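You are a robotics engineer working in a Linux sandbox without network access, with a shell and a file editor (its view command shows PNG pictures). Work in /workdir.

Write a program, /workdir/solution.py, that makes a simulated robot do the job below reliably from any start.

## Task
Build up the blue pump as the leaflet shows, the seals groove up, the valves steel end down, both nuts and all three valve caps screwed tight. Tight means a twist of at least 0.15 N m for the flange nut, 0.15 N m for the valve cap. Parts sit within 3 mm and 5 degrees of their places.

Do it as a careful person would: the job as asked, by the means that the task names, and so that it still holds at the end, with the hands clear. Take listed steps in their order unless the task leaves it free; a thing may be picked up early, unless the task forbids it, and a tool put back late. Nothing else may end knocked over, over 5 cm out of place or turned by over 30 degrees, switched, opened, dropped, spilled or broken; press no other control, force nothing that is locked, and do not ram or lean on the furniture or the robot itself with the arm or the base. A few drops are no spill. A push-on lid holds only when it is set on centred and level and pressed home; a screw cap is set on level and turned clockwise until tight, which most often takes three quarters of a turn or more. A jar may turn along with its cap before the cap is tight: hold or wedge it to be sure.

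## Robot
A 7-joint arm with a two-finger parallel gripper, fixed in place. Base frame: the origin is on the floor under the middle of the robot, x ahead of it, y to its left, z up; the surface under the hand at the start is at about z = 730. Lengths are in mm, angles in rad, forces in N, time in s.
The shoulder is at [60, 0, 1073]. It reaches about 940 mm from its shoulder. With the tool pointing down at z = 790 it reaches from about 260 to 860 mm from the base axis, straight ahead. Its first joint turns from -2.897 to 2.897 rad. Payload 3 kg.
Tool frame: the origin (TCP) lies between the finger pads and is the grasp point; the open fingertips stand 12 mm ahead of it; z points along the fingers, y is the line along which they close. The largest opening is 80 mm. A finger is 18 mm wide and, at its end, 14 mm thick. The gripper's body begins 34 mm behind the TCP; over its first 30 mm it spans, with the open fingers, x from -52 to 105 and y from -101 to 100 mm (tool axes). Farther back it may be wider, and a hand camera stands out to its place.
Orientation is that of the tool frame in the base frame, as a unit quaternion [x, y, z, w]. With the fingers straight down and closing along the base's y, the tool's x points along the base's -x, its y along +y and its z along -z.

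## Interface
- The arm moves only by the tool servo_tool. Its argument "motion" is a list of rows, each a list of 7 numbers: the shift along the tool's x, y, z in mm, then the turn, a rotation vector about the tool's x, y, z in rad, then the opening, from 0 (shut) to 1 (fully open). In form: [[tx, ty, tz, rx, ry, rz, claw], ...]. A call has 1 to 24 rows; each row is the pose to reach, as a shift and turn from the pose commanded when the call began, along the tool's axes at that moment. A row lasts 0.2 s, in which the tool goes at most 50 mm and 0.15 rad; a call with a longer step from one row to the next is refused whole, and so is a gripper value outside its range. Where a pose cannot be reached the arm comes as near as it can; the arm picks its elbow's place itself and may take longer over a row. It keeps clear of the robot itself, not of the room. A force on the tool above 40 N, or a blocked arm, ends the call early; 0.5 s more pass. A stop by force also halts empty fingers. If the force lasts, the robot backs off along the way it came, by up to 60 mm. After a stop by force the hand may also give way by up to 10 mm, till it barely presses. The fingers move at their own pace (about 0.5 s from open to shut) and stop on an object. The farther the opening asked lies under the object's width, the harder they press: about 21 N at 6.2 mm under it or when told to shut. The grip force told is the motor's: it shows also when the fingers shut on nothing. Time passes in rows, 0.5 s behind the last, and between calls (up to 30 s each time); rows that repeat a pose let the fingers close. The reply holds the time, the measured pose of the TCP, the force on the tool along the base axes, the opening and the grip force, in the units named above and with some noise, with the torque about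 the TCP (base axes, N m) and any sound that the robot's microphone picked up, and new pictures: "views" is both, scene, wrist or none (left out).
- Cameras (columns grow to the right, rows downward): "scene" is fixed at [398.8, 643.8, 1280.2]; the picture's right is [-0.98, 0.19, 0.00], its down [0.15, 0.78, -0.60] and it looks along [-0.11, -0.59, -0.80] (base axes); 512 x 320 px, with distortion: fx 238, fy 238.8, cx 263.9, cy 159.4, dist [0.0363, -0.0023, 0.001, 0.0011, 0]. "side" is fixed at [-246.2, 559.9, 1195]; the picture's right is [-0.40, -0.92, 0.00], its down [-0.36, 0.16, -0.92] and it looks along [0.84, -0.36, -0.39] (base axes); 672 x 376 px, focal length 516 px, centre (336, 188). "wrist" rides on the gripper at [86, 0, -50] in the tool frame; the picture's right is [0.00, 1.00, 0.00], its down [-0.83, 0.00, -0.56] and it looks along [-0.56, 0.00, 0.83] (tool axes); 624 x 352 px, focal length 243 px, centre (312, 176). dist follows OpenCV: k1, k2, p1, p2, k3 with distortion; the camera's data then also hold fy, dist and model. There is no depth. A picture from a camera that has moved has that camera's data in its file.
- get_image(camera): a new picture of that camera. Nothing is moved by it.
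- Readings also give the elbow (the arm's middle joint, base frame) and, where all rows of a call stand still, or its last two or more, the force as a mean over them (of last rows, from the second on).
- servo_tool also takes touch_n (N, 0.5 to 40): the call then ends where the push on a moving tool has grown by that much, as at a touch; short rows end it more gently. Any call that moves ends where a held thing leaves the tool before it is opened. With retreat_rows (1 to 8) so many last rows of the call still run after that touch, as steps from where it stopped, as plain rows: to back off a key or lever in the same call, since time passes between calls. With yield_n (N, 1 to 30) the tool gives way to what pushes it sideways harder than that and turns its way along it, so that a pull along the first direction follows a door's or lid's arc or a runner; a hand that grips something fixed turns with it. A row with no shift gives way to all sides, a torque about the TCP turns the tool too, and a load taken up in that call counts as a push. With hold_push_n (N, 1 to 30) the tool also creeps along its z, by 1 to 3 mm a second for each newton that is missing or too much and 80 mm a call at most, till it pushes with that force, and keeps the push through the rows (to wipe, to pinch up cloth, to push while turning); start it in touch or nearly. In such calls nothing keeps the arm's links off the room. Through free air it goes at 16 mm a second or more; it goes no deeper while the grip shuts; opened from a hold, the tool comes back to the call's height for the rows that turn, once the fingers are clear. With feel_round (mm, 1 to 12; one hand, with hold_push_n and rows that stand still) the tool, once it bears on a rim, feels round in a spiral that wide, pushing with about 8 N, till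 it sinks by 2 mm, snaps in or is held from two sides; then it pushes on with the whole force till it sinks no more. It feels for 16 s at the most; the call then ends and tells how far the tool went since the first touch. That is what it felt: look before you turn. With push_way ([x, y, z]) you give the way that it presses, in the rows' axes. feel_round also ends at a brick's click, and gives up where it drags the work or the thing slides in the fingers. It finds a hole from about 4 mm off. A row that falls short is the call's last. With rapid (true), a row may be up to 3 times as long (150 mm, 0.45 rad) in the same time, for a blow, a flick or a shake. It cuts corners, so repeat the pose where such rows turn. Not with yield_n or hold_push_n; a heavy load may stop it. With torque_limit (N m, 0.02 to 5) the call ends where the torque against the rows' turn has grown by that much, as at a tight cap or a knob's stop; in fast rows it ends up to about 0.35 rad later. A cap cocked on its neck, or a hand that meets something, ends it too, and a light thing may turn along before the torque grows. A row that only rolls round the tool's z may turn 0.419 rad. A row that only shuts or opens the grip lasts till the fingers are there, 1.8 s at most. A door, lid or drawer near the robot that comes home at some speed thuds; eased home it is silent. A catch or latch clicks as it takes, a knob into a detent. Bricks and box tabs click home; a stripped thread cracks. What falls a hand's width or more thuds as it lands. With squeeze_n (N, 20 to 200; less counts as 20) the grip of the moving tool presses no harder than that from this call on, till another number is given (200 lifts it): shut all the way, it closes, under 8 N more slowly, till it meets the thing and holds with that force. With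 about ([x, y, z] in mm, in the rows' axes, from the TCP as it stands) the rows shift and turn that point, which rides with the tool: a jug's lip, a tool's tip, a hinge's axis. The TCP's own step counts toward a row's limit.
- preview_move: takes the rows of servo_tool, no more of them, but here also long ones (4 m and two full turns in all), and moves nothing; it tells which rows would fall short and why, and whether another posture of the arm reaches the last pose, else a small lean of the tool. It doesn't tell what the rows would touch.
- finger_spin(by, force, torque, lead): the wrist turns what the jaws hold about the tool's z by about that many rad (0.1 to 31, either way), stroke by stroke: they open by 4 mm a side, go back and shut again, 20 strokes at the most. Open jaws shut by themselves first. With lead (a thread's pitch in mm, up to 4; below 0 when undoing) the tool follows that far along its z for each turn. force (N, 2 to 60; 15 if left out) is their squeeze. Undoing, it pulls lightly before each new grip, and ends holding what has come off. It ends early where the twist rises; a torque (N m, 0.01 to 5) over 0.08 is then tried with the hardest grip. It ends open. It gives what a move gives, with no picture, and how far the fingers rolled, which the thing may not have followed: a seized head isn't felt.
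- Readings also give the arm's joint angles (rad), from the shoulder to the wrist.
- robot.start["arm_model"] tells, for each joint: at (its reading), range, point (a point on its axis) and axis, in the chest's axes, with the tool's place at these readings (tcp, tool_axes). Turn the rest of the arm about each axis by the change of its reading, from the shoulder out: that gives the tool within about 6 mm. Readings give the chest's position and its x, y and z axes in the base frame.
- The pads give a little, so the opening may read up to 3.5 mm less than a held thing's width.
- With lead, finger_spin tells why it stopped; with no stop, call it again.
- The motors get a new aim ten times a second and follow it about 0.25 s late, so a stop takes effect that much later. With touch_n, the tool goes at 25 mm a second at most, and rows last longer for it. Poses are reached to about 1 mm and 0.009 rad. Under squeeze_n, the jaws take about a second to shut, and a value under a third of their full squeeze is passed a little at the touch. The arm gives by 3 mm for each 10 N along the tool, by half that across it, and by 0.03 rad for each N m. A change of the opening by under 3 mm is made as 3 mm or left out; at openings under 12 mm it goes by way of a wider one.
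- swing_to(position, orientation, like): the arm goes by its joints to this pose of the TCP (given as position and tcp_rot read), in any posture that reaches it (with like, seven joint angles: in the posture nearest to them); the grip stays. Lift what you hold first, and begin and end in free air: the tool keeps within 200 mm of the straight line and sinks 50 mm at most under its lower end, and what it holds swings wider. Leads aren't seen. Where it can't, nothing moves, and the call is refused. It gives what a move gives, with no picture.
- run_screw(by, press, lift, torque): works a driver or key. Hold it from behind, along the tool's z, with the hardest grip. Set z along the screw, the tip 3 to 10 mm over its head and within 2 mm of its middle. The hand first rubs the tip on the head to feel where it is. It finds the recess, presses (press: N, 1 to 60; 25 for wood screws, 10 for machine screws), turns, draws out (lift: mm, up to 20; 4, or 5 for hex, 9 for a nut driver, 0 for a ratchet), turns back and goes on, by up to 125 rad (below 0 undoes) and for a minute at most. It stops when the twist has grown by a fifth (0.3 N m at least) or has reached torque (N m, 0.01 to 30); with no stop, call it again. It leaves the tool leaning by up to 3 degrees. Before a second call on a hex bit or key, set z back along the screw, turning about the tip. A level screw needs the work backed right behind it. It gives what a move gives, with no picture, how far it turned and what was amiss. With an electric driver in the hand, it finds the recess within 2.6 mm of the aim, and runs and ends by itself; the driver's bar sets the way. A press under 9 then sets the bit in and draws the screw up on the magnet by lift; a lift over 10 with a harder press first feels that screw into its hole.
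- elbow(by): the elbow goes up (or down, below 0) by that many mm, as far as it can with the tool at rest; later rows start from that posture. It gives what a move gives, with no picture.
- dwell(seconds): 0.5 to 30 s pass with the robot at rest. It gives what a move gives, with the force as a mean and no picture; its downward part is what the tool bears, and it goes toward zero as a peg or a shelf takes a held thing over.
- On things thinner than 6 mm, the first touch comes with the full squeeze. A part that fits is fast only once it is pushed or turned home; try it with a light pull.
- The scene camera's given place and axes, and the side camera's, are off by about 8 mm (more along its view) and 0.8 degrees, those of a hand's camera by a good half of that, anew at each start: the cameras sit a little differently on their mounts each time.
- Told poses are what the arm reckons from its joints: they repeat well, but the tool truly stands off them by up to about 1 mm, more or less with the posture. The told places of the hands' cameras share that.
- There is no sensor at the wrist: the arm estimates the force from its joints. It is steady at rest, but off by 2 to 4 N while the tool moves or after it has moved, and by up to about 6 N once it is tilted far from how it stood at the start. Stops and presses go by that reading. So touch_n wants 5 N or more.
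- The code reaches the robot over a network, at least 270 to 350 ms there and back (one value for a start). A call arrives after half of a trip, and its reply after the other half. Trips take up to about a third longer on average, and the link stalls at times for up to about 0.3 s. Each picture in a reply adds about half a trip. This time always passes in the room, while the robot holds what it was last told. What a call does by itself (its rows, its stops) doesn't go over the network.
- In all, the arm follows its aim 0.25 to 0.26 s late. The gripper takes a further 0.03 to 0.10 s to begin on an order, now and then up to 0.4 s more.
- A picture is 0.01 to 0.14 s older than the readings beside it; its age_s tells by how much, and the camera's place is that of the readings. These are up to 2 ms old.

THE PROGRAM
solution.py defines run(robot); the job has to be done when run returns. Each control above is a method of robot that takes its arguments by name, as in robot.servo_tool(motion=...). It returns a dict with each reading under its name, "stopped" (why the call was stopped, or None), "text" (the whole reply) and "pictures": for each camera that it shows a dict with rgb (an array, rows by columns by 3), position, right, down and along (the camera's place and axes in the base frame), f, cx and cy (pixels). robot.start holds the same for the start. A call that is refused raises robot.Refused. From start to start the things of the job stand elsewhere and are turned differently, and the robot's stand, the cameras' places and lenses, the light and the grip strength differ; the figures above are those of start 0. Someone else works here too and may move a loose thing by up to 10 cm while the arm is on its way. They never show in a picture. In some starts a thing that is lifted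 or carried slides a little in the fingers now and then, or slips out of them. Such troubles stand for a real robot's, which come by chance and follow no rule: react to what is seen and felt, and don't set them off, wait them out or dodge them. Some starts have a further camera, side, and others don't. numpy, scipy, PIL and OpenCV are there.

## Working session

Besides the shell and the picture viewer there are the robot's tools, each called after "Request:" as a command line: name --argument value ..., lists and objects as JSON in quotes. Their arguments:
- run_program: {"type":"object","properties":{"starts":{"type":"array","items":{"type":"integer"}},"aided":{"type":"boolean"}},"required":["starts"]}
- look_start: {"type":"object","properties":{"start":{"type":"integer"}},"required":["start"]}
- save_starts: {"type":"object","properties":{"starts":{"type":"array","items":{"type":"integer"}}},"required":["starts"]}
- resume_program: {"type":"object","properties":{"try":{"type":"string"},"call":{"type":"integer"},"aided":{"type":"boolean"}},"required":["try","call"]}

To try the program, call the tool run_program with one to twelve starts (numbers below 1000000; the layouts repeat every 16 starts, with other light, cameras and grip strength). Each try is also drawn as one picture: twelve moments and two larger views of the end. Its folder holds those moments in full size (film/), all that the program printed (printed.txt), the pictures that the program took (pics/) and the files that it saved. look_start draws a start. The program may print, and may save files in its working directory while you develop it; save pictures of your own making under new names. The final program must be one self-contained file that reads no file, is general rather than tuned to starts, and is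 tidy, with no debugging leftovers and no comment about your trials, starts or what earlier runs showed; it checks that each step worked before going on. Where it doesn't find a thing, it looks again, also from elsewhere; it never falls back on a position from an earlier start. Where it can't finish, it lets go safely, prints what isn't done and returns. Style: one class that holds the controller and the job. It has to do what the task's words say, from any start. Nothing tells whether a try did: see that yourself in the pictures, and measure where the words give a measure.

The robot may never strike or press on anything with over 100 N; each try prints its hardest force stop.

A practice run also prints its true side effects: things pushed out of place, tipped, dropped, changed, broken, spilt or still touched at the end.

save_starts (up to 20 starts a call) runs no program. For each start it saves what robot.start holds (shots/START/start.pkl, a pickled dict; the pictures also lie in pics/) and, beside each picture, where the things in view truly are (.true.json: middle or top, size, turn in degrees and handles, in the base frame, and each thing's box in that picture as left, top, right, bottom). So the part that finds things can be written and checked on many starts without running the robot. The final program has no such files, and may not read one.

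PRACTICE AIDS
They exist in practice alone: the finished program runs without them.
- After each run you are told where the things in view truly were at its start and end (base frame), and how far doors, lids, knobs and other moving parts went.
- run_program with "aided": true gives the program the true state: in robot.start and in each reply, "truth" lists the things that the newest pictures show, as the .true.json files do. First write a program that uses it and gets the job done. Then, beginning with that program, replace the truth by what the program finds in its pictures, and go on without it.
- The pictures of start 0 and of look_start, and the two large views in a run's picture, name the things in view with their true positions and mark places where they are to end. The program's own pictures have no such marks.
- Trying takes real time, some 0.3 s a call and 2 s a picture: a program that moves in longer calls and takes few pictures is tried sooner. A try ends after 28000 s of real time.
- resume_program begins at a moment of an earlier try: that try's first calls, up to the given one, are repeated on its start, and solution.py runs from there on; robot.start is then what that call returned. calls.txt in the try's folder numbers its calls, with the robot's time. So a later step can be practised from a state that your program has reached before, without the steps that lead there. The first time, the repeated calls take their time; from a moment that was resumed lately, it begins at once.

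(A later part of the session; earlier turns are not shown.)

```bash
cd /workdir && cat src/e_plan.py src/z_tmp.py src/dev.py t14.py rp.py
```

```text
    # ------------------------------------------------------------- planning

    def height_map(self, without=()):
        """How tall everything on the bench is."""
        bodies = [(solid, self.pump, self.back) for solid in self.built_solids()]
        for thing in self.things:
            if not any(thing is other for other in without):
                solids = head_solids(0) if thing.kind is HEAD else [post(0, thing.kind.radius + 1, 0, thing.kind.height)]
                bodies += [(solid, thing.place, thing.yaw) for solid in solids]
        heights = np.zeros_like(self.fixed)
        for solid, place, yaw in sorted(bodies, key=lambda body: body[0][:, 2].max()):
            cells = np.stack(self.cell_of(self.bench, place + solid @ turn(yaw * UP).T)[::-1], 1)
            cv2.fillConvexPoly(heights, cv2.convexHull(np.int32(np.round(cells))), solid[:, 2].max())
        return np.maximum(heights, self.fixed)

    def grown(self, heights, margin):
        wider = cv2.dilate(heights, disc(margin / self.bench.cell))
        return wider + (wider > 0) * min(0.7 * margin, 6)

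    def clears(self, heights, position, axes, points):
        points = position + points @ axes.T
        cells = np.clip(np.round(self.cell_of(self.bench, points)).astype(int).T, 0, np.array(heights.shape) - 1)
        return np.all(points[:, 2] - BENCH > heights[tuple(cells.T)])

    def choose(self, poses, opening, without=()):
        """The best of these poses, each given as position, yaw, lean and cost. None if all of them hit something."""
        heights, points = self.height_map(without), hand_points(opening)
        rooms = [(worth, self.grown(heights, margin))
                 for margin, worth in ((2, 0), (4, 6), (6, 8.5), (8, 10), (12, 11.5), (18, 12))]
        best = None
        for position, yaw, lean, cost in sorted(poses, key=lambda pose: pose[3]):
            axes, twist = tool_axes(yaw, lean), abs(self.unwrap(yaw, position) - bearing(position) - 0.79)
            if twist > 2.62 or best and 12 - cost < best.merit or not in_reach(position, axes):
                continue
            for worth, room in rooms:
                if not self.clears(room, position, axes, points):
                    break
                merit = worth - cost - 0.5 * twist - 4 * max(0, twist - 2)
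                if best is None or merit > best.merit:
                    best = SimpleNamespace(position=position, yaw=yaw, lean=lean, opening=opening, merit=merit, worth=worth)
        return best

    def plan_grip(self, thing, without=()):
        """How to take a thing: with the hand upright if there is room and reach for that, else leaning."""
        kind = thing.kind
        opening = kind.grip_width + 13
        if kind is HEAD:
            return self.choose([(thing.place + (kind.grip_height + higher) * UP, thing.yaw + side,
                                 np.array([roll, 0, 0]), 0.4 * higher + 25 * abs(roll) + 4 * (abs(roll) > 0.2))
                                for side in (-math.pi / 2, math.pi / 2) for higher in (0, 3, 6)
                                for roll in (0, -0.09, 0.09, -0.17, 0.17, -0.26, 0.26)], opening, [thing, *without])
        opening += 3 * bool(kind.flats)
        poses = []
        for roll in (0, -0.12, 0.12, -0.24, 0.24):
            for pitch in (0, -0.2, 0.2, -0.35, 0.35, -0.5, 0.5):
                lean = np.array([roll, pitch, 0])
                dip = (hand_points(opening) @ tool_axes(0, lean).T)[:, 2].min()
                height = max(kind.grip_height, 1.5 - dip)
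                if height - FINGERTIP * math.cos(pitch) + abs(roll) * kind.radius < kind.height - 2.5:
                    poses += [(thing.place + height * UP, thing.yaw + turned, lean,
                               5 * lean.any() + 6 * abs(pitch) + 25 * abs(roll)
                               + 2 * abs(wrap(6 * turned)) * bool(kind.flats))
                              for turned in np.radians(np.arange(0, 360, 5))]
        return self.choose(poses, opening, [thing, *without])
    def survey(self):
        self.opening = 0.0
        self.go(at_height(self.position, 930), self.yaw)
        views = []
        for across, turned, pitch, alongs in ((-130, 0, 0.3, (-150, 20, 190)), (-10, 0, 0.3, (190, 20, -150))):
            for along in alongs:
                views.append(self.look_from(self.on_bench(across, along, 930), self.back + turned, pitch))
        self.go(self.on_bench(0, -60, 930), self.back + math.pi / 2)
        for across, turned, pitch, alongs in ((-40, math.pi, 0.3, (-150, 20, 190)), (80, math.pi, 0.45, (190, 20, -150))):
            for along in alongs:
                views.append(self.look_from(self.on_bench(across, along, 930), self.back + turned, pitch))
                DBG(self.on_bench(across, along, 930) - self.position, self.stopped)
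        return views


def run(robot):
    job = PumpBuilder(robot)
    job.find_pump()
    job.survey()


# ---- development logging ----
import pickle as _pk, time as _tm
np.set_printoptions(precision=3,suppress=True,linewidth=200)
_out=[]
def DBG(*x):
    s=' '.join(str(np.round(v,3)) if isinstance(v,(float,np.floating)) else str(v) for v in x)
    _out.append(s)
    if globals().get('_ECHO'): print(s)
class _Log:
    def __init__(s,robot):
        s._r=robot; s.start=robot.start; s.Refused=robot.Refused; s.calls=[('start',{},robot.start)]
    def __getattr__(s,name):
        f=getattr(s._r,name)
        def g(**kw):
            try: r=f(**kw)
            except s.Refused as e:
                s.calls.append((name,kw,{'refused':str(e)})); DBG('REFUSED',name,e); raise
            s.calls.append((name,kw,s._strip(r)))
            if r.get('stopped') and 'limit' in r['stopped']: DBG('  !!',len(s.calls)-1,r['position'],r['stopped'][:90])
            return r
        return g
    def _strip(s,r):
        r=dict(r)
        if r.get('pictures'): r['pictures']={c:{k:v for k,v in p.items() if k!='rgb'} for c,p in r['pictures'].items()}
        return r
    def save(s):
        s.calls[0]=('start',{},s._strip(s.start))
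        _pk.dump(s.calls,open('log.pkl','wb')); open('out.txt','w').write('\n'.join(_out)+'\n')
_run=run
def run(robot):
    global _L
    _L=_Log(robot); _out.clear(); t=_tm.time()
    try: _run(_L)
    finally: DBG('wall',_tm.time()-t,'cpu',_tm.process_time()); _L.save()
from rp import *
import time
S=load_src(['a_head.py','b_arm.py','c_cam.py','d_see.py','e_plan.py']); S.DBG=lambda *a:None
D=pickle.load(open('v/ds.pkl','rb'))
NM={'hollow dowel':'dowel','seal retainer':'retainer','cup seal':'seal','flange nut':'nut','cage valve':'valve','valve cap':'cap','alloy pump head':'head'}
ims=[]
for s in list(D):
    d=D.pop(s); t=time.time()
    job=S.PumpBuilder(Fake(d['run'])); job.set_pump(d['pose']); job.mount=d['mount']
    V=d['views'][1:7]+d['views'][15:]
    job.learn_mat(V[:6]); job.bench=job.grid(job.pump,350,440,2.0)
    job.read_bench(V); t=time.time()-t
    T=[(NM[x['name']],np.array(x['centre'])) for x in d['truth']]
    bad=[];errs=[]
    for n,c in T:
        th=min(job.things,key=lambda x:np.hypot(*(x.place-c)[:2])); errs.append(np.hypot(*(th.place-c)[:2]))
        if th.kind.name!=n: bad.append((n,th.kind.name))
    cnt=''.join(str(sum(x.kind is k for x in job.things)) for k in (S.DOWEL,S.RETAINER,S.SEAL,S.HEAD,S.NUT,S.VALVE,S.CAP,S.JET,S.UNKNOWN))
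    low=min(x.score for x in job.things if x.kind not in (S.HEAD,S.UNKNOWN,S.JET))
    im=cv2.cvtColor((255*np.sqrt(np.clip(job.height_map()/300,0,1))).astype(np.uint8),cv2.COLOR_GRAY2RGB)
    odd=[]
    for k in (S.DOWEL,S.RETAINER,S.SEAL,S.HEAD,S.NUT,S.VALVE,S.CAP):
        while any(x.kind is k for x in job.things):
            P=[(job.plan_grip(x),x) for x in job.things if x.kind is k]
            g,x=max(P,key=lambda p:p[0].merit if p[0] else -99)
            job.things=[y for y in job.things if y is not x]
            r,c=job.cell_of(job.bench,x.place)
            if not g: odd.append((k.name,None)); cv2.circle(im,(int(c),int(r)),11,(255,0,0),2); continue
            if g.lean.any() or g.worth<6: odd.append((k.name,g.worth,*g.lean[:2].tolist(),round(g.position[2])))
            r2,c2=job.cell_of(job.bench,x.place-50*S.heading(g.yaw)); cv2.line(im,(int(c),int(r)),(int(c2),int(r2)),(255,255,0) if g.lean.any() else (0,255,0))
        if k is S.HEAD: job.head_on=True
    ims.append(im[::-1,::-1])
    print(s,bad,str(odd).replace("'",'').replace(', ',' '))
Image.fromarray(np.vstack([np.hstack(ims[i:i+4]) for i in (0,4,8,12)])).save('v/m.png')
"""offline replay helpers"""
import pickle, glob, os, sys, numpy as np, cv2, types
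from PIL import Image
np.set_printoptions(precision=3,suppress=True,linewidth=200)
def load_src(files):
    m=types.ModuleType('sol'); src=''.join(open('/workdir/src/'+f).read() for f in files)
    m.DBG=lambda *x: print(*[np.round(v,3) if isinstance(v,(float,np.floating)) else v for v in x])
    open('/tmp/sol_cat.py','w').write(src)
    exec(compile(src,'/tmp/sol_cat.py','exec'),m.__dict__); return m
class Fake:
    Refused=Exception
    def __init__(s,run):
        s.calls=pickle.load(open(run+'/log.pkl','rb')); s.start=s.calls[0][2]
        files=sorted(f for f in glob.glob(run+'/pics/*.png') if not os.path.basename(f).startswith('000_'))
        s.shots=[]; k=0; last=s.start
        for i,(name,kw,r) in enumerate(s.calls[1:],1):
            if 'position' in r: last=r
            for c,p in (r.get('pictures') or {}).items():
                f=files[k]; k+=1; assert c in f,(c,f)
                s.shots.append((c,f,p,last,r,i))
    def get_image(s,camera):
        c,f,p,last,r,i=s.cur
        p=dict(p); p['rgb']=np.array(Image.open(f).convert('RGB'))
        return {'pictures':{c:p}}
def view(job,fake,k):
    sh=[x for x in fake.shots if x[0]=='wrist'][k]
    fake.cur=sh; job.note(sh[3]); v=job.snap(); v.file=sh[1]; v.truth=sh[4].get('truth'); v.call=sh[5]; v.tcp=job.position.copy(); v.width=job.width
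    return v
def nviews(fake): return len([x for x in fake.shots if x[0]=='wrist'])
```

```bash
cd /workdir && cat exp.py | head -200; cat o.sh; ls runs | tail -40; ls v
```

```text
def run(robot):
    a=Arm(robot)
    R0=down(np.radians(79))
    for z in (789,786,783,780,777,774):
        a.move([483.5,-130,z],R0,step=3,touch_n=8,claw=.8)
        a.grip(0); a.rep(f'grip {z}'); a.grip(64,views='wrist'); a.truth('head')
    for roll,z in ((10,768),(-15,768),(-20,766)):
        R=R0@Rot.from_euler('x',np.radians(roll)).as_matrix(); P(R[:,2])
        if R[0,2]<0: continue
        a.move([483.5,-130,800],R,step=3,claw=1)
        a.move([483.5,-130,z],R,step=2,touch_n=8); a.rep('down')
        a.grip(0,views='wrist'); a.rep(f'grip {roll}'); a.truth('head')
        a.rel([0,0,30],step=5,views='wrist'); a.rep('lift'); a.truth('head')
        a.rel([0,0,-30],step=2,touch_n=8,views='wrist'); a.rep('down'); a.truth('head')
        a.grip(80,views='wrist'); a.truth('head')
    for roll,z in ((15,768),(20,766)):
        R=R0@Rot.from_euler('x',np.radians(roll)).as_matrix(); P(R[:,2])
        if R[0,2]<0: continue
        a.move([483.5,-130,800],R,step=3,claw=1)
        a.move([483.5,-130,z],R,step=2,touch_n=8); a.rep('down')
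        a.grip(0,views='wrist'); a.rep(f'grip {roll}'); a.truth('head')
        a.rel([0,0,30],step=5,views='wrist'); a.rep('lift'); a.truth('head')
        a.rel([0,0,-30],step=2,touch_n=8,views='wrist'); a.rep('down'); a.truth('head')
        a.grip(80,views='wrist'); a.truth('head')
cat $(ls -d runs/* | tail -1)/out.txt | sed 's/the force on the tool changed by as much as was asked; the commanded pose now lies on the row.s line, as far along as the tool got/TOUCH/; s/; the commanded pose is now the measured one//'
005_start3
005_start4
005_start5
005_start6
005_start8
006_start1
007_start1
008_start1
009_start1
010_start1
011_start1
012_start1
013_start1
014_start1
015_start1
016_start1
017_start1
018_start1
019_start1
020_start1
021_start14
021_start9
022_start0
022_start1
022_start2
022_start3
022_start4
022_start5
022_start6
022_start7
023_start10
023_start11
023_start12
023_start13
023_start14
023_start15
023_start3
023_start4
023_start8
023_start9
F.pkl
a.png
b.png
cal0.json
cal1.json
cal2.json
cal3.json
cal4.json
cal5.json
cal6.json
cal8.json
d12.png
d8.png
ds.pkl
m.png
scene0.png
scene1.png
side0.png
side1.png
wrist0.png
wrist1.png
```

View /workdir/v/m.png

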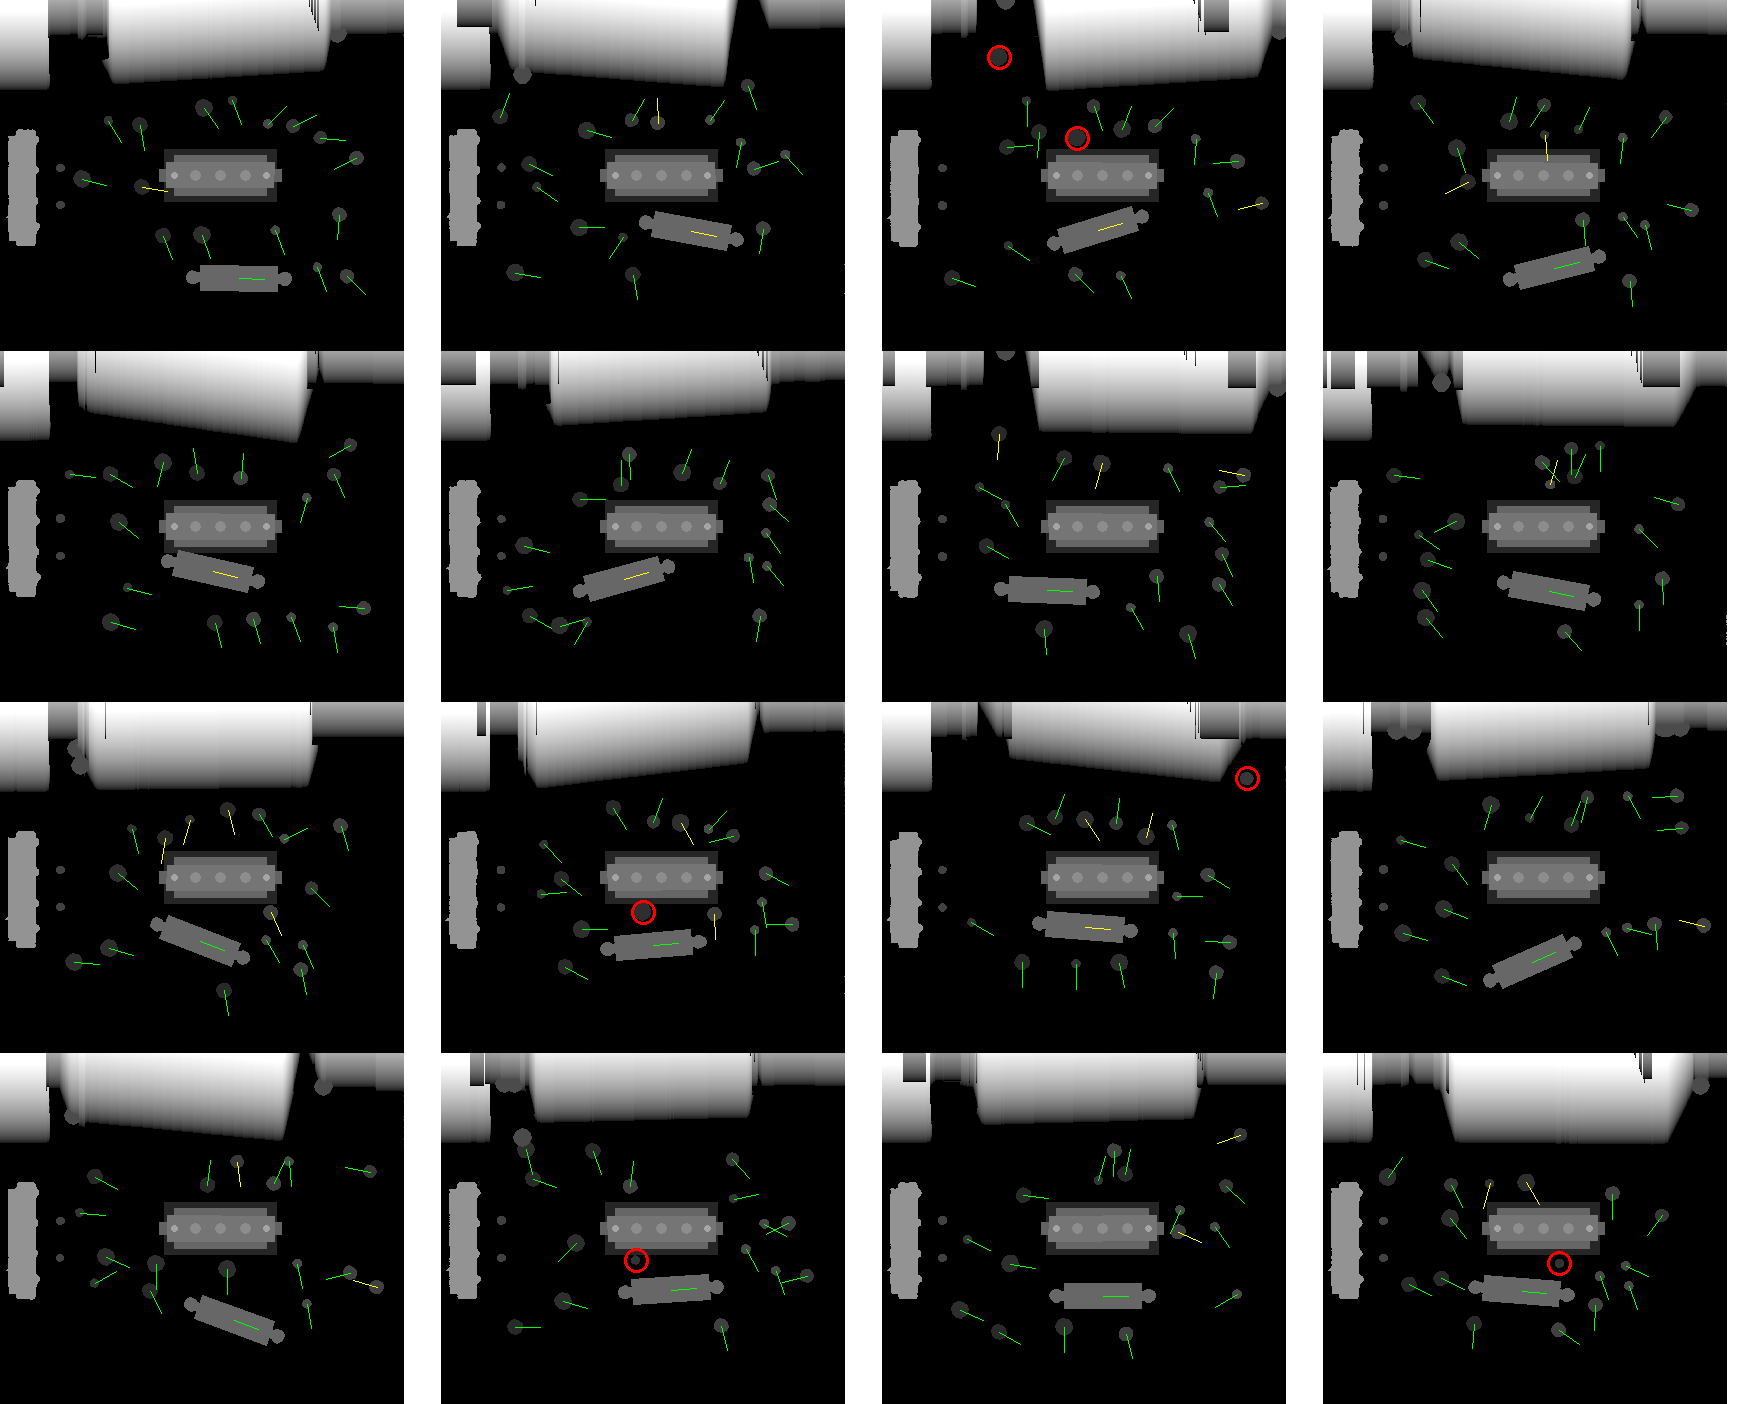

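View /workdir/start0/pics/000_side.png

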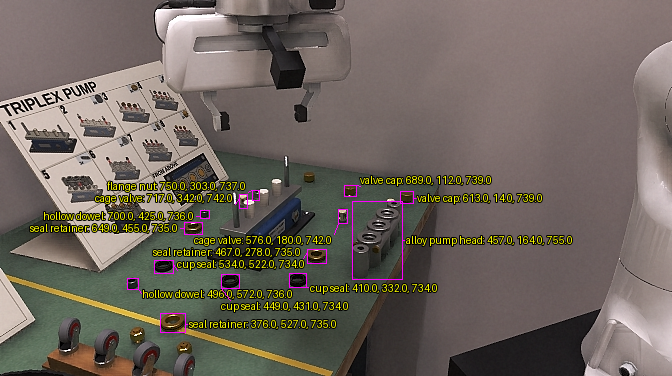

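```bash
cd /workdir && for r in 019_start1 020_start1; do ls runs/$r; cat runs/$r/out.txt | cut -c1-220 | head -50; done; cat lib1.py | head -120
```

```text
calls.txt
film
film.png
log.pkl
out.txt
pics
printed.txt
solution.py
   truth cage valve [637.0, -318.0, 742.0] -132.0 0 [730.0, 754.0]
   truth cage valve [662.0, -228.0, 742.0] -175.0 0 [730.0, 754.0]
   truth cage valve [706.0, -166.0, 742.0] -68.0 0 [730.0, 754.0]
gripped t 665.7 [636.9, -318.3, 756.5] F [0.2, -1.1, 0.6] M [0.11, 0.15, -0.04] w 14.5 39.8 stops so far: 1, the hardest at 40 N
lifted t 667.7 [637.9, -317.6, 920.0] F [0.0, -2.1, 1.7] M [0.13, 0.14, 0.02] w 14.5 40.3 stops so far: 1, the hardest at 40 N
   truth cage valve [595.0, -119.0, 906.0] -115.0 0 [894.0, 918.0]
above t 671.2 [595.2, -119.3, 875.2] F [0.0, -2.2, -1.7] M [0.2, 0.3, 0.11] w 14.5 40.4 stops so far: 1, the hardest at 40 N
  down t 674.4 [595.2, -119.4, 862.9] F [-1.3, -0.9, 0.2] M [0.1, 0.07, 0.18] w 14.5 40.2 stops so far: 1, the hardest at 40 N | stopped in row 11: the force on the tool changed by as much as was asked; the commanded pos
   truth cage valve [596.0, -119.0, 849.0] -115.0 0 [837.0, 861.0]
  feel t 677.9 [594.5, -119.5, 855.4] F [0.1, -2.1, 0.5] M [0.02, 0.13, -0.02] w 14.5 39.5 the tool went since the first touch: [-0.9, 0.0, -7.4] | stops so far: 1, the hardest at 40 N | stopped in row 6: it sank and bea
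   truth cage valve [595.0, -119.0, 841.0] -115.0 0 [829.0, 853.0]
   truth cage valve [595.0, -119.0, 839.0] -115.0 0 [827.0, 851.0]
   truth cage valve [595.0, -119.0, 839.0] -115.0 0 [827.0, 851.0]
   truth cage valve [662.0, -228.0, 742.0] -175.0 0 [730.0, 754.0]
   truth cage valve [706.0, -166.0, 742.0] -68.0 0 [730.0, 754.0]
gripped t 696.5 [662.3, -227.9, 757.1] F [0.2, -2.7, 1.7] M [0.19, 0.14, 0.02] w 14.8 39.8 stops so far: 1, the hardest at 40 N
lifted t 698.5 [661.3, -228.6, 919.4] F [-0.7, -0.2, -0.2] M [0.01, 0.13, 0.01] w 14.8 40.4 stops so far: 1, the hardest at 40 N
   truth cage valve [595.0, -119.0, 839.0] -115.0 0 [827.0, 851.0]
above t 703.1 [596.4, -69.3, 875.0] F [0.1, -1.0, -0.1] M [0.13, 0.24, 0.13] w 14.8 39.4 stops so far: 1, the hardest at 40 N
  down t 705.9 [595.8, -69.7, 863.3] F [0.4, -1.5, 0.9] M [0.23, 0.29, 0.02] w 14.8 39.9 stops so far: 1, the hardest at 40 N | stopped in row 10: the force on the tool changed by as much as was asked; the commanded pose
   truth cage valve [595.0, -70.0, 848.0] -158.0 0 [836.0, 860.0]
  feel t 709.3 [595.1, -69.9, 855.8] F [0.5, -3.0, -0.6] M [0.31, 0.25, -0.08] w 14.8 40.2 the tool went since the first touch: [-0.6, -0.2, -7.6] | stops so far: 1, the hardest at 40 N | stopped in row 6: it sank and be
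   truth cage valve [595.0, -70.0, 841.0] -158.0 0 [829.0, 853.0]
   truth cage valve [594.0, -70.0, 839.0] -158.0 0 [827.0, 851.0]
   truth cage valve [595.0, -119.0, 839.0] -115.0 0 [827.0, 851.0]
   truth cage valve [706.0, -166.0, 742.0] -68.0 0 [730.0, 754.0]
gripped t 725.4 [706.3, -166.0, 756.3] F [0.8, -1.9, 0.5] M [0.12, 0.18, 0.07] w 14.8 40.0 stops so far: 1, the hardest at 40 N
lifted t 727.3 [705.7, -165.1, 919.3] F [-0.2, -2.5, -0.6] M [0.21, 0.15, -0.11] w 14.8 39.7 stops so far: 1, the hardest at 40 N
   truth cage valve [594.0, -70.0, 839.0] -158.0 0 [827.0, 851.0]
above t 732.3 [595.3, -17.5, 875.7] F [-0.5, -1.3, 0.1] M [0.18, 0.08, 0.02] w 14.8 39.7 stops so far: 1, the hardest at 40 N
  down t 735.4 [595.1, -18.3, 863.4] F [-1.6, -0.5, 0.7] M [-0.07, 0.12, 0.19] w 14.8 39.4 stops so far: 1, the hardest at 40 N | stopped in row 11: the force on the tool changed by as much as was asked; the commanded po
   truth cage valve [595.0, -18.0, 849.0] -16.0 0 [837.0, 861.0]
  feel t 738.8 [594.7, -19.0, 855.4] F [0.1, -0.4, 2.0] M [0.0, 0.2, 0.1] w 14.8 40.0 the tool went since the first touch: [-0.6, -0.9, -7.6] | stops so far: 1, the hardest at 40 N | stopped in row 6: it sank and bears a
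   truth cage valve [594.0, -19.0, 841.0] -16.0 0 [829.0, 853.0]
   truth cage valve [595.0, -19.0, 839.0] -16.0 0 [827.0, 851.0]
   truth valve cap [489.0, -274.0, 739.0] 167.0 0 [730.0, 749.0]
   truth valve cap [609.0, -255.0, 739.0] -133.0 0 [730.0, 749.0]
   truth valve cap [700.0, -62.0, 739.0] -178.0 0 [730.0, 749.0]
gripped t 757.8 [611.7, -253.2, 754.7] F [0.9, -0.1, 2.5] M [-0.03, 0.32, 0.02] w 23.2 40.3 stops so far: 2, the hardest at 42 N
lifted t 759.9 [608.9, -252.4, 919.0] F [0.1, -1.6, -1.1] M [0.25, 0.08, -0.13] w 23.2 40.3 stops so far: 2, the hardest at 42 N
   truth valve cap [592.0, -118.0, 902.0] -120.0 5 [892.0, 913.0]
above (3, 0) t 764.0 [598.2, -119.5, 872.8] F [-0.2, -1.8, 0.9] M [0.2, 0.07, 0.03] w 23.2 40.0 stops so far: 2, the hardest at 42 N
  down t 765.9 [597.9, -119.0, 868.5] F [-0.5, -0.8, 2.8] M [0.11, 0.1, 0.0] w 23.2 39.7 stops so far: 2, the hardest at 42 N | stopped in row 5: the force on the tool changed by as much as was asked; the commanded pose 
   truth valve cap [595.0, -119.0, 853.0] -120.0 5 [842.0, 864.0]
above (0, 2) t 768.0 [595.4, -117.6, 872.8] F [1.1, -0.9, 0.4] M [0.04, 0.09, -0.1] w 23.2 39.9 stops so far: 2, the hardest at 42 N
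  down t 769.9 [595.9, -117.4, 868.3] F [1.2, -1.0, 1.8] M [-0.16, 0.12, -0.06] w 23.2 39.9 stops so far: 2, the hardest at 42 N | stopped in row 5: the force on the tool changed by as much as was asked; the commanded po
   truth valve cap [593.0, -118.0, 853.0] -120.0 5 [842.0, 864.0]
above (1, 0) t 775.2 [596.4, -119.7, 872.6] F [0.6, -0.7, 0.9] M [-0.07, 0.22, -0.08] w 23.2 40.0 stops so far: 2, the hardest at 42 N
  down t 777.3 [596.8, -119.3, 868.1] F [0.3, -0.7, 0.9] M [0.03, 0.06, -0.05] w 23.0 40.2 stops so far: 2, the hardest at 42 N | stopped in row 6: the force on the tool changed by as much as was asked; the commanded pos
   truth valve cap [594.0, -119.0, 852.0] -120.0 0 [843.0, 862.0]
calls.txt
film
film.png
log.pkl
out.txt
pics
printed.txt
solution.py
grip 789 t 358.5 [482.9, -129.9, 788.5] F [-0.6, -3.0, -0.3] M [0.21, 0.09, 0.08] w 41.5 39.8 stops so far: 1, the hardest at 40 N
   truth alloy pump head [483.0, -129.0, 755.0] 79.0 0 [730.0, 779.0]
grip 786 t 363.6 [483.0, -130.3, 786.0] F [0.9, -3.0, -0.4] M [0.32, 0.2, 0.17] w 41.8 40.0 stops so far: 1, the hardest at 40 N
   truth alloy pump head [483.0, -129.0, 755.0] 79.0 0 [730.0, 779.0]
grip 783 t 368.1 [482.2, -129.8, 784.2] F [1.0, -2.5, -0.2] M [0.15, 0.3, -0.03] w 42.0 39.9 stops so far: 2, the hardest at 40 N | stopped in row 2: the force on the tool passed its limit at 40 N (the readings are from 
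   truth alloy pump head [482.0, -129.0, 755.0] 79.0 0 [730.0, 779.0]
grip 780 t 373.1 [483.4, -130.2, 779.9] F [-0.8, -3.9, 0.9] M [0.33, 0.12, 0.06] w 46.8 39.5 stops so far: 2, the hardest at 40 N
   truth alloy pump head [483.0, -129.0, 755.0] 79.0 0 [730.0, 779.0]
grip 777 t 378.3 [483.3, -130.5, 777.1] F [-0.4, -3.9, 1.4] M [0.48, 0.04, 0.21] w 47.2 40.6 stops so far: 2, the hardest at 40 N
   truth alloy pump head [483.0, -129.0, 755.0] 79.0 0 [730.0, 779.0]
grip 774 t 383.1 [482.9, -130.2, 774.1] F [0.2, -2.7, 1.3] M [0.42, 0.21, 0.16] w 47.2 40.6 stops so far: 2, the hardest at 40 N
   truth alloy pump head [483.0, -129.0, 755.0] 79.0 0 [730.0, 779.0]
[ 0.2 -0.  -1. ]
down t 391.8 [483.4, -130.4, 768.1] F [-0.3, -1.7, 0.6] M [0.11, 0.07, 0.1] w 80.0 0.1 stops so far: 2, the hardest at 40 N
grip 10 t 393.8 [483.1, -130.3, 768.2] F [-0.7, -1.3, 0.6] M [-0.06, 0.05, 0.06] w 46.8 40.0 stops so far: 2, the hardest at 40 N
   truth alloy pump head [483.0, -129.0, 755.0] 79.0 0 [730.0, 779.0]
lift t 396.0 [483.6, -130.5, 797.8] F [0.0, -2.1, -5.7] M [0.18, 0.09, -0.15] w 46.8 39.9 stops so far: 2, the hardest at 40 N
   truth alloy pump head [484.0, -129.0, 784.0] 79.0 0 [760.0, 809.0]
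down t 399.9 [484.1, -130.5, 768.2] F [0.1, -3.0, -5.6] M [0.19, 0.07, 0.14] w 46.8 39.7 stops so far: 2, the hardest at 40 N
   truth alloy pump head [484.0, -129.0, 755.0] 79.0 0 [730.0, 779.0]
   truth alloy pump head [484.0, -129.0, 755.0] 79.0 0 [730.0, 779.0]
[-0.3  0.  -1. ]
[-0.3  0.1 -0.9]
[ 0.3 -0.  -1. ]
down t 409.1 [483.8, -130.7, 767.6] F [0.5, -1.6, -1.4] M [0.12, 0.04, 0.19] w 79.8 0.0 stops so far: 2, the hardest at 40 N
grip 15 t 411.1 [483.3, -130.2, 769.0] F [-0.1, -2.2, 2.5] M [-0.07, 0.37, 0.08] w 47.0 38.9 stops so far: 2, the hardest at 40 N
   truth alloy pump head [484.0, -129.0, 755.0] 79.0 2 [730.0, 780.0]
lift t 413.5 [483.5, -129.9, 797.9] F [-0.5, -2.2, -6.2] M [0.14, 0.06, -0.11] w 46.8 38.2 stops so far: 2, the hardest at 40 N
   truth alloy pump head [485.0, -129.0, 784.0] 79.0 3 [758.0, 810.0]
down t 418.0 [483.8, -130.6, 769.7] F [-0.6, -2.0, -5.6] M [0.1, 0.17, 0.06] w 46.8 38.8 stops so far: 2, the hardest at 40 N | stopped in row 16: the force on the tool changed by as much as was asked; the commanded pose
   truth alloy pump head [485.0, -130.0, 756.0] 79.0 3 [730.0, 781.0]
   truth alloy pump head [484.0, -130.0, 755.0] 79.0 0 [730.0, 779.0]
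[ 0.3 -0.1 -0.9]
down t 427.6 [484.2, -130.0, 765.6] F [-0.7, -2.6, -0.3] M [0.05, 0.0, 0.19] w 79.8 0.0 stops so far: 2, the hardest at 40 N
grip 20 t 429.4 [483.1, -130.0, 769.8] F [-2.9, -2.8, 10.1] M [0.26, 0.34, 0.02] w 47.5 39.3 stops so far: 2, the hardest at 40 N
   truth alloy pump head [485.0, -130.0, 756.0] 79.0 5 [730.0, 783.0]
lift t 431.8 [483.4, -130.1, 796.1] F [-0.5, -3.2, -6.6] M [0.32, -0.09, -0.06] w 46.8 36.6 stops so far: 2, the hardest at 40 N
   truth alloy pump head [486.0, -130.0, 781.0] 79.0 8 [754.0, 809.0]
down t 435.8 [483.9, -129.9, 772.0] F [-0.8, -2.3, -6.9] M [0.22, -0.05, 0.11] w 46.8 36.4 stops so far: 2, the hardest at 40 N | stopped in row 16: the force on the tool changed by as much as was asked; the commanded po
   truth alloy pump head [486.0, -130.0, 757.0] 79.0 8 [730.0, 785.0]
   truth alloy pump head [487.0, -130.0, 755.0] 79.0 0 [730.0, 779.0]
import numpy as np, math
from scipy.spatial.transform import Rotation as Rot
np.set_printoptions(precision=1,suppress=True)
_o=open('out.txt','w')
def P(*x): print(*x,file=_o,flush=True)
def down(yaw=0.0,pitch=0.0):
    return Rot.from_euler('z',yaw).as_matrix()@Rot.from_euler('y',-pitch).as_matrix()@np.diag([-1.,1,-1])
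class Arm:
    def __init__(s,robot):
        s.r=robot; s.last=robot.start; s.sync(); s.claw=1.0 if s.last['grasp_force']<5 else 0.0
        if s.last['grasp_force']<5: s.claw=s.last['gripper_width']/80
    @property
    def pm(s): return np.array(s.last['position'],float)
    def sync(s):
        s.p=s.pm; s.R=Rot.from_quat(s.last['tcp_rot']).as_matrix()
    def rep(s,tag):
        r=s.last; ex=[l for l in r['text'].split('\n') if l.split(':')[0] not in ('time_s','position','tcp_rot','wrist_force','mean force','moment','gripper_width','grasp_force','joint angles','elbow',"joints allow a turn about the tool's z of",'chest position','chest axes')]
        P(tag,'t',r['time_s'],r['position'],'F',r['wrist_force'],'M',r['moment'],'w',r['gripper_width'],r['grasp_force'],' | '.join(ex)[:400])
    def truth(s,name,near=None):
        T=s.last.get('truth') or []
        T=[t for t in (T['things'] if isinstance(T,dict) else T) if name in t['name']]
        if near is not None: T=sorted(T,key=lambda t:np.linalg.norm(np.array(t['centre'])-near))[:1]
        for t in T: P('   truth',t['name'],t['centre'],t['yaw'],t['tilt'],t['foot_top_z'])
        return T
    def move(s,p,R=None,claw=None,step=40,hold=0,views='none',**kw):
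        R=s.R if R is None else R
        if claw is not None: s.claw=claw
        p=np.array(p,float)
        while True:
            d=s.R.T@(p-s.p); w=Rot.from_matrix(s.R.T@R).as_rotvec()
            n=max(1,math.ceil(np.linalg.norm(d)/step),math.ceil(np.linalg.norm(w)/0.14))
            m=min(n,24-hold)
            rows=[[*(d*k/n),*(w*k/n),s.claw] for k in range(1,m+1)]
            if m==n: rows+= [rows[-1]]*hold
            rows=[[float(x) for x in r] for r in rows]
            s.last=s.r.servo_tool(motion=rows,views=views if m==n else 'none',**kw)
            if s.last['stopped']:
                s.sync(); return s.last
            s.p=s.p+s.R@(d*m/n); s.R=s.R@Rot.from_rotvec(w*m/n).as_matrix()
            if 'hold_push_n' in kw or 'yield_n' in kw or np.linalg.norm(s.p-s.pm)>6: s.sync()
            if m==n: return s.last
    def exact(s,p,R=None,tol=.5,**kw):
        p=np.array(p,float); s.move(p,R,**kw)
        for i in range(4):
            e=p-s.pm
            if np.linalg.norm(e[:2])<tol and abs(e[2])<.8: break
            s.move(s.p+.7*e)
    def rel(s,d,**kw): return s.move(s.p+d,**kw)
    def grip(s,w,n=4,**kw): return s.move(s.p,claw=w/80,hold=n-1,**kw)
    def pick(s,x,y,z,yaw,w,to=0):
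        s.move([*s.p[:2],920]); s.move([x,y,920],down(yaw),claw=(w+14)/80); s.move([x,y,z+25]); s.exact([x,y,z+12]); s.exact([x,y,z],step=5)
        s.grip(to,views='wrist'); s.rep('gripped'); s.move([x,y,920],views='wrist'); s.rep('lifted')
PX,PY,PZ=595.0,-69.4,791.8
```

```bash
cd /workdir && for r in 013 014 015 016 017 018 019; do echo "=== $r"; sed -n '/^def run/,$p' runs/${r}_start1/solution.py | cut -c1-200; done
```

```text
=== 013
def run(robot):
    a=Arm(robot)
    for (x,y),k,yaw in (((572,179),1,0),((471,7),-1,-.3)):
        t=find(a,'dowel',np.array([x,y]),yaw); 
        a.pick(*t['centre'][:2],744,yaw,15)
        S=np.array([PX,PY+92*k,857.])
        a.move([*S[:2],920],down(0))
        a.exact(S+[0,0,16])
        a.move(S+[0,0,-30],step=4,touch_n=8); a.rep('deep')
        a.grip(26,views='wrist'); a.truth('dowel',S)
    Y={1:np.pi/2,-1:-np.pi/2,0:np.pi/2-.35}
    for (x,y),k,yaw in (((492,94),1,.6),((400,221),0,.6),((685,79),-1,0)):
        t=find(a,'retainer',np.array([x,y]),yaw)
        a.pick(*t['centre'][:2],744,yaw,32)
        S=np.array([PX,PY+50*k,822.])
        a.move([*S[:2],920],down(Y[k]))
        a.exact(S+[0,0,16])
        a.move(a.p,hold=5,hold_push_n=8,feel_round=5); a.rep('feel')
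        a.grip(44,views='wrist'); a.truth('retainer',S)
    for (x,y),k,yaw in (((618,194),1,0),((713,252),0,.3),((397,-13),-1,0)):
        t=find(a,'cup',np.array([x,y]),yaw); x,y=t['centre'][:2]
        a.move([x,y,920],claw=.5); a.move([x,y,770]); a.exact([x,y,755]); a.exact([x,y,743.5],step=5)
        for w in (30,26,26): a.grip(w,n=5)
        a.rep('grip')
        a.rel([0,0,10],step=5);a.move([*a.p[:2],920])
        S=np.array([PX,PY+50*k,822.])
        a.move([*S[:2],920],down(Y[k]))
        a.exact(S+[0,0,18]+{1:np.array([0,0,0]),0:np.array([1,0,0]),-1:np.array([0,1,0])}[k],views='wrist'); a.truth('cup',S)
        a.move([*a.p[:2],820],step=1.5,touch_n=8,views='wrist'); a.rep(f'deep'); a.truth('cup',S)
        a.grip(44,views='wrist'); a.truth('cup',S)
        a.move(S+[0,0,18])
        a.grip(20.5)
        a.exact(S+[0,0,18])
        a.move(S+[0,0,-2],step=2,touch_n=10,views='wrist'); a.rep(f'press'); a.truth('cup',S)
        a.move(a.p,hold=6,hold_push_n=20); a.rep('push')
        a.move(S+[0,0,20],step=5,views='wrist'); a.rep('up'); a.truth('cup',S)
    a.move([*a.p[:2],930]); a.move([484,-130,930],down(np.radians(79)),claw=1,views='wrist'); a.truth('head')

# ---- development logging ----
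import pickle as _pk, time as _tm
class _Log:
    def __init__(s,robot):
        s._r=robot; s.start=robot.start; s.Refused=robot.Refused; s.calls=[('start',{},s._strip(robot.start))]
    def _strip(s,r):
        return r
    def __getattr__(s,name):
        f=getattr(s._r,name)
        def g(**kw):
            try: r=f(**kw)
            except s.Refused as e:
                s.calls.append((name,kw,{'refused':str(e)})); raise
            s.calls.append((name,kw,r)); return r
        return g
    def save(s):
        import copy
        out=[]
        for n,kw,r in s.calls:
            r=dict(r)
            if r.get('pictures'): r['pictures']={c:{k:v for k,v in p.items() if k in ('position','right','down','along','f','fy','cx','cy','dist','age_s')} for c,p in r['pictures'].items()}
            out.append((n,kw,r))
        _pk.dump(out,open('log.pkl','wb'))
_run=run
def run(robot):
    L=_Log(robot)
    try: _run(L)
    finally: L.save()
=== 014
def run(robot):
    a=Arm(robot)
    a.move([445,66,930],down(0.3))
    a.pick(445,66,744,0.3,15)
    S=np.array([PX,PY-92,857.])
    a.move([*S[:2],920],down(0))
    a.exact(S+[0,0,16])
    a.move(S+[0,0,-30],step=3,touch_n=8); a.rep('deep')
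    a.grip(26,views='wrist'); a.truth('dowel',S)
    a.move([*a.p[:2],930]); a.move([484,-130,930],down(np.radians(79)),claw=1,views='wrist'); a.truth('head')
    for z in (870,830,800): a.move([484,-130,z],views='wrist')

# ---- development logging ----
import pickle as _pk, time as _tm
class _Log:
    def __init__(s,robot):
        s._r=robot; s.start=robot.start; s.Refused=robot.Refused; s.calls=[('start',{},s._strip(robot.start))]
    def _strip(s,r):
        return r
    def __getattr__(s,name):
        f=getattr(s._r,name)
        def g(**kw):
            try: r=f(**kw)
            except s.Refused as e:
                s.calls.append((name,kw,{'refused':str(e)})); raise
            s.calls.append((name,kw,r)); return r
        return g
    def save(s):
        import copy
        out=[]
        for n,kw,r in s.calls:
            r=dict(r)
            if r.get('pictures'): r['pictures']={c:{k:v for k,v in p.items() if k in ('position','right','down','along','f','fy','cx','cy','dist','age_s')} for c,p in r['pictures'].items()}
            out.append((n,kw,r))
        _pk.dump(out,open('log.pkl','wb'))
_run=run
def run(robot):
    L=_Log(robot)
    try: _run(L)
    finally: L.save()
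=== 015
def run(robot):
    a=Arm(robot)
    a.move([484,-130,785],down(np.radians(79)),step=3,touch_n=8);a.rep('d')
    a.move([484,-130,771],step=2,touch_n=8,views='wrist');a.rep('d')
    a.grip(0,views='wrist'); a.rep('grip'); a.truth('head')
    a.rel([0,0,10],step=3,views='wrist'); a.rep('lift'); a.truth('head')
    a.move([484,-130,930],step=15,views='wrist',hold=3); a.rep('lift'); a.truth('head')
    a.move([PX,PY,930],down(np.pi/2),step=15,views='wrist'); a.rep('over'); a.truth('head')
    a.exact([PX,PY,905],views='wrist'); a.rep('over'); a.truth('head')
    a.move([*a.p[:2],880],step=2,touch_n=8,views='wrist'); a.rep('down'); a.truth('head')

# ---- development logging ----
import pickle as _pk, time as _tm
class _Log:
    def __init__(s,robot):
        s._r=robot; s.start=robot.start; s.Refused=robot.Refused; s.calls=[('start',{},s._strip(robot.start))]
    def _strip(s,r):
        return r
    def __getattr__(s,name):
        f=getattr(s._r,name)
        def g(**kw):
            try: r=f(**kw)
            except s.Refused as e:
                s.calls.append((name,kw,{'refused':str(e)})); raise
            s.calls.append((name,kw,r)); return r
        return g
    def save(s):
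        import copy
        out=[]
        for n,kw,r in s.calls:
            r=dict(r)
            if r.get('pictures'): r['pictures']={c:{k:v for k,v in p.items() if k in ('position','right','down','along','f','fy','cx','cy','dist','age_s')} for c,p in r['pictures'].items()}
            out.append((n,kw,r))
        _pk.dump(out,open('log.pkl','wb'))
_run=run
def run(robot):
    L=_Log(robot)
    try: _run(L)
    finally: L.save()
=== 016
def run(robot):
    a=Arm(robot)
    for dx,dy,dth in ((1,0,0),(0,1.2,0),(2,0,0),(0,0,1),(0,0,2)):
        a.move([*a.p[:2],905],step=4)
        a.move([PX+dx,PY+dy,904],down(np.pi/2+np.radians(dth)));a.exact([PX+dx,PY+dy,904],views='wrist'); a.rep(f'over {dx,dy,dth}'); a.truth('head')
        a.move([*a.p[:2],885],step=1.5,touch_n=6); a.rep('  down')
        if a.last['stopped']:
            a.move(a.p,hold=5,hold_push_n=8,feel_round=4,views='wrist'); a.rep('  feel'); a.truth('head')
    a.move([*a.p[:2],905],step=4)
    a.move([PX,PY,904],down(np.pi/2));a.exact([PX,PY,904])
    a.move([*a.p[:2],860],step=3,touch_n=8); a.rep('  down')
    for i in range(3):
        a.move([*a.p[:2],832],step=1.5,touch_n=12,views='wrist'); a.rep('  down'); a.truth('head')
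    a.move(a.p,hold=8,hold_push_n=28,views='wrist'); a.rep('push'); a.truth('head')
    a.grip(70,views='wrist');a.rep('open'); a.truth('head')
    a.move([*a.p[:2],930],step=10,views='wrist'); a.truth('head')

# ---- development logging ----
import pickle as _pk, time as _tm
class _Log:
    def __init__(s,robot):
        s._r=robot; s.start=robot.start; s.Refused=robot.Refused; s.calls=[('start',{},s._strip(robot.start))]
    def _strip(s,r):
        return r
    def __getattr__(s,name):
        f=getattr(s._r,name)
        def g(**kw):
            try: r=f(**kw)
            except s.Refused as e:
                s.calls.append((name,kw,{'refused':str(e)})); raise
            s.calls.append((name,kw,r)); return r
        return g
    def save(s):
        import copy
        out=[]
        for n,kw,r in s.calls:
            r=dict(r)
            if r.get('pictures'): r['pictures']={c:{k:v for k,v in p.items() if k in ('position','right','down','along','f','fy','cx','cy','dist','age_s')} for c,p in r['pictures'].items()}
            out.append((n,kw,r))
        _pk.dump(out,open('log.pkl','wb'))
_run=run
def run(robot):
    L=_Log(robot)
    try: _run(L)
    finally: L.save()
=== 017
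def run(robot):
    a=Arm(robot)
    a.move([775,-242,930],down(np.radians(-50)),views='wrist'); a.truth('nut')
    a.pick(775,-242,747,np.radians(-50),20)
    S=np.array([PX,PY-92,857.])
    a.move([*S[:2],920],down(0),views='wrist'); a.truth('nut',S)
    for off in ((2,0),(0,1.2),(0,0)):
        a.exact(S+[*off,23],views='wrist' if off==(0,0) else 'none'); a.rep(f'above {off}')
        a.rel([0,0,-16],step=1.5,touch_n=6,views='wrist'); a.rep('  down'); a.truth('nut',S)
        if off!=(0,0): a.move(S+[*off,23],step=5)
    for i in range(4):
        a.last=robot.finger_spin(by=12,force=15,torque=0.25,lead=1.5); a.sync(); a.rep('spin'); a.claw=a.last['gripper_width']/80
        a.move(a.p,views='wrist'); a.truth('nut',S)

# ---- development logging ----
import pickle as _pk, time as _tm
class _Log:
    def __init__(s,robot):
        s._r=robot; s.start=robot.start; s.Refused=robot.Refused; s.calls=[('start',{},s._strip(robot.start))]
    def _strip(s,r):
        return r
    def __getattr__(s,name):
        f=getattr(s._r,name)
        def g(**kw):
            try: r=f(**kw)
            except s.Refused as e:
                s.calls.append((name,kw,{'refused':str(e)})); raise
            s.calls.append((name,kw,r)); return r
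        return g
    def save(s):
        import copy
        out=[]
        for n,kw,r in s.calls:
            r=dict(r)
            if r.get('pictures'): r['pictures']={c:{k:v for k,v in p.items() if k in ('position','right','down','along','f','fy','cx','cy','dist','age_s')} for c,p in r['pictures'].items()}
            out.append((n,kw,r))
        _pk.dump(out,open('log.pkl','wb'))
_run=run
def run(robot):
    L=_Log(robot)
    try: _run(L)
    finally: L.save()
=== 018
def run(robot):
    a=Arm(robot)
    S=np.array([PX,PY-92,857.])
    a.move(a.p,views='wrist'); a.truth('nut',S)
    for i in range(3):
        a.last=robot.finger_spin(by=8,force=40,torque=0.3,lead=1.5); a.sync(); a.rep('spin'); a.claw=a.last['gripper_width']/80; P(a.last['stopped'],a.last['joint angles'])
        a.move(a.p,views='wrist'); a.truth('nut',S)
    a.grip(0); a.rep('grip')
    for i in range(6):
        a.move(a.p,a.R@Rot.from_euler('z',.06).as_matrix(),hold=3,views='wrist'); a.rep('turn'); a.truth('nut',S); P(a.last['joint angles'])

# ---- development logging ----
import pickle as _pk, time as _tm
class _Log:
    def __init__(s,robot):
        s._r=robot; s.start=robot.start; s.Refused=robot.Refused; s.calls=[('start',{},s._strip(robot.start))]
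    def _strip(s,r):
        return r
    def __getattr__(s,name):
        f=getattr(s._r,name)
        def g(**kw):
            try: r=f(**kw)
            except s.Refused as e:
                s.calls.append((name,kw,{'refused':str(e)})); raise
            s.calls.append((name,kw,r)); return r
        return g
    def save(s):
        import copy
        out=[]
        for n,kw,r in s.calls:
            r=dict(r)
            if r.get('pictures'): r['pictures']={c:{k:v for k,v in p.items() if k in ('position','right','down','along','f','fy','cx','cy','dist','age_s')} for c,p in r['pictures'].items()}
            out.append((n,kw,r))
        _pk.dump(out,open('log.pkl','wb'))
_run=run
def run(robot):
    L=_Log(robot)
    try: _run(L)
    finally: L.save()
=== 019
def run(robot):
    a=Arm(robot)
    a.move([*a.p[:2],930],step=10)
    for (x,y),k,off in (((637,-318),-1,(0,0)),((662,-228),0,(1.2,0)),((706,-166),1,(0,2))):
        a.move([*a.p[:2],930]);a.move([x,y,930],down(-0.3 if k<1 else -.9),views='wrist'); a.truth('cage')
        a.pick(x,y,757,-0.3 if k<1 else -.9,16)
        S=np.array([PX,PY+50*k,843.])
        a.move([*S[:2],920],down(0),views='wrist'); a.truth('cage',S)
        a.exact(S+[*off,32],views='wrist'); a.rep('above')
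        a.move([*a.p[:2],850],step=1.5,touch_n=6,views='wrist'); a.rep('  down'); a.truth('cage',S)
        if a.pm[2]>860:
            a.move(a.p,hold=5,hold_push_n=8,feel_round=4,views='wrist'); a.rep('  feel'); a.truth('cage',S)
        a.grip(26,views='wrist'); a.truth('cage',S)
        a.move(S+[0,0,50],views='wrist')
    x,y=609,-255
    a.move([*a.p[:2],930]);a.move([x,y,930],down(np.radians(-133+120)),views='wrist'); a.truth('cap')
    a.pick(x,y,750,np.radians(-133+120),28)
    S=np.array([PX,PY-50,843.])
    a.move([*S[:2],920],down(0),views='wrist'); a.truth('cap',S)
    for off in ((3,0),(0,2),(1,0),(0,0)):
        a.exact(S+[*off,30],views='wrist' if off==(0,0) else 'none'); a.rep(f'above {off}')
        a.rel([0,0,-22],step=1.5,touch_n=6,views='wrist'); a.rep('  down'); a.truth('cap',S)
        if off!=(0,0): a.move(S+[*off,30],step=5)
    for i in range(4):
        a.last=robot.finger_spin(by=7,force=40,torque=0.3,lead=1.5); a.sync(); a.rep('spin'); a.claw=a.last['gripper_width']/80
        a.move(a.p,views='wrist'); a.truth('cap',S)

# ---- development logging ----
import pickle as _pk, time as _tm
class _Log:
    def __init__(s,robot):
        s._r=robot; s.start=robot.start; s.Refused=robot.Refused; s.calls=[('start',{},s._strip(robot.start))]
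    def _strip(s,r):
        return r
    def __getattr__(s,name):
        f=getattr(s._r,name)
        def g(**kw):
            try: r=f(**kw)
            except s.Refused as e:
                s.calls.append((name,kw,{'refused':str(e)})); raise
            s.calls.append((name,kw,r)); return r
        return g
    def save(s):
        import copy
        out=[]
        for n,kw,r in s.calls:
            r=dict(r)
            if r.get('pictures'): r['pictures']={c:{k:v for k,v in p.items() if k in ('position','right','down','along','f','fy','cx','cy','dist','age_s')} for c,p in r['pictures'].items()}
            out.append((n,kw,r))
        _pk.dump(out,open('log.pkl','wb'))
_run=run
def run(robot):
    L=_Log(robot)
    try: _run(L)
    finally: L.save()
```

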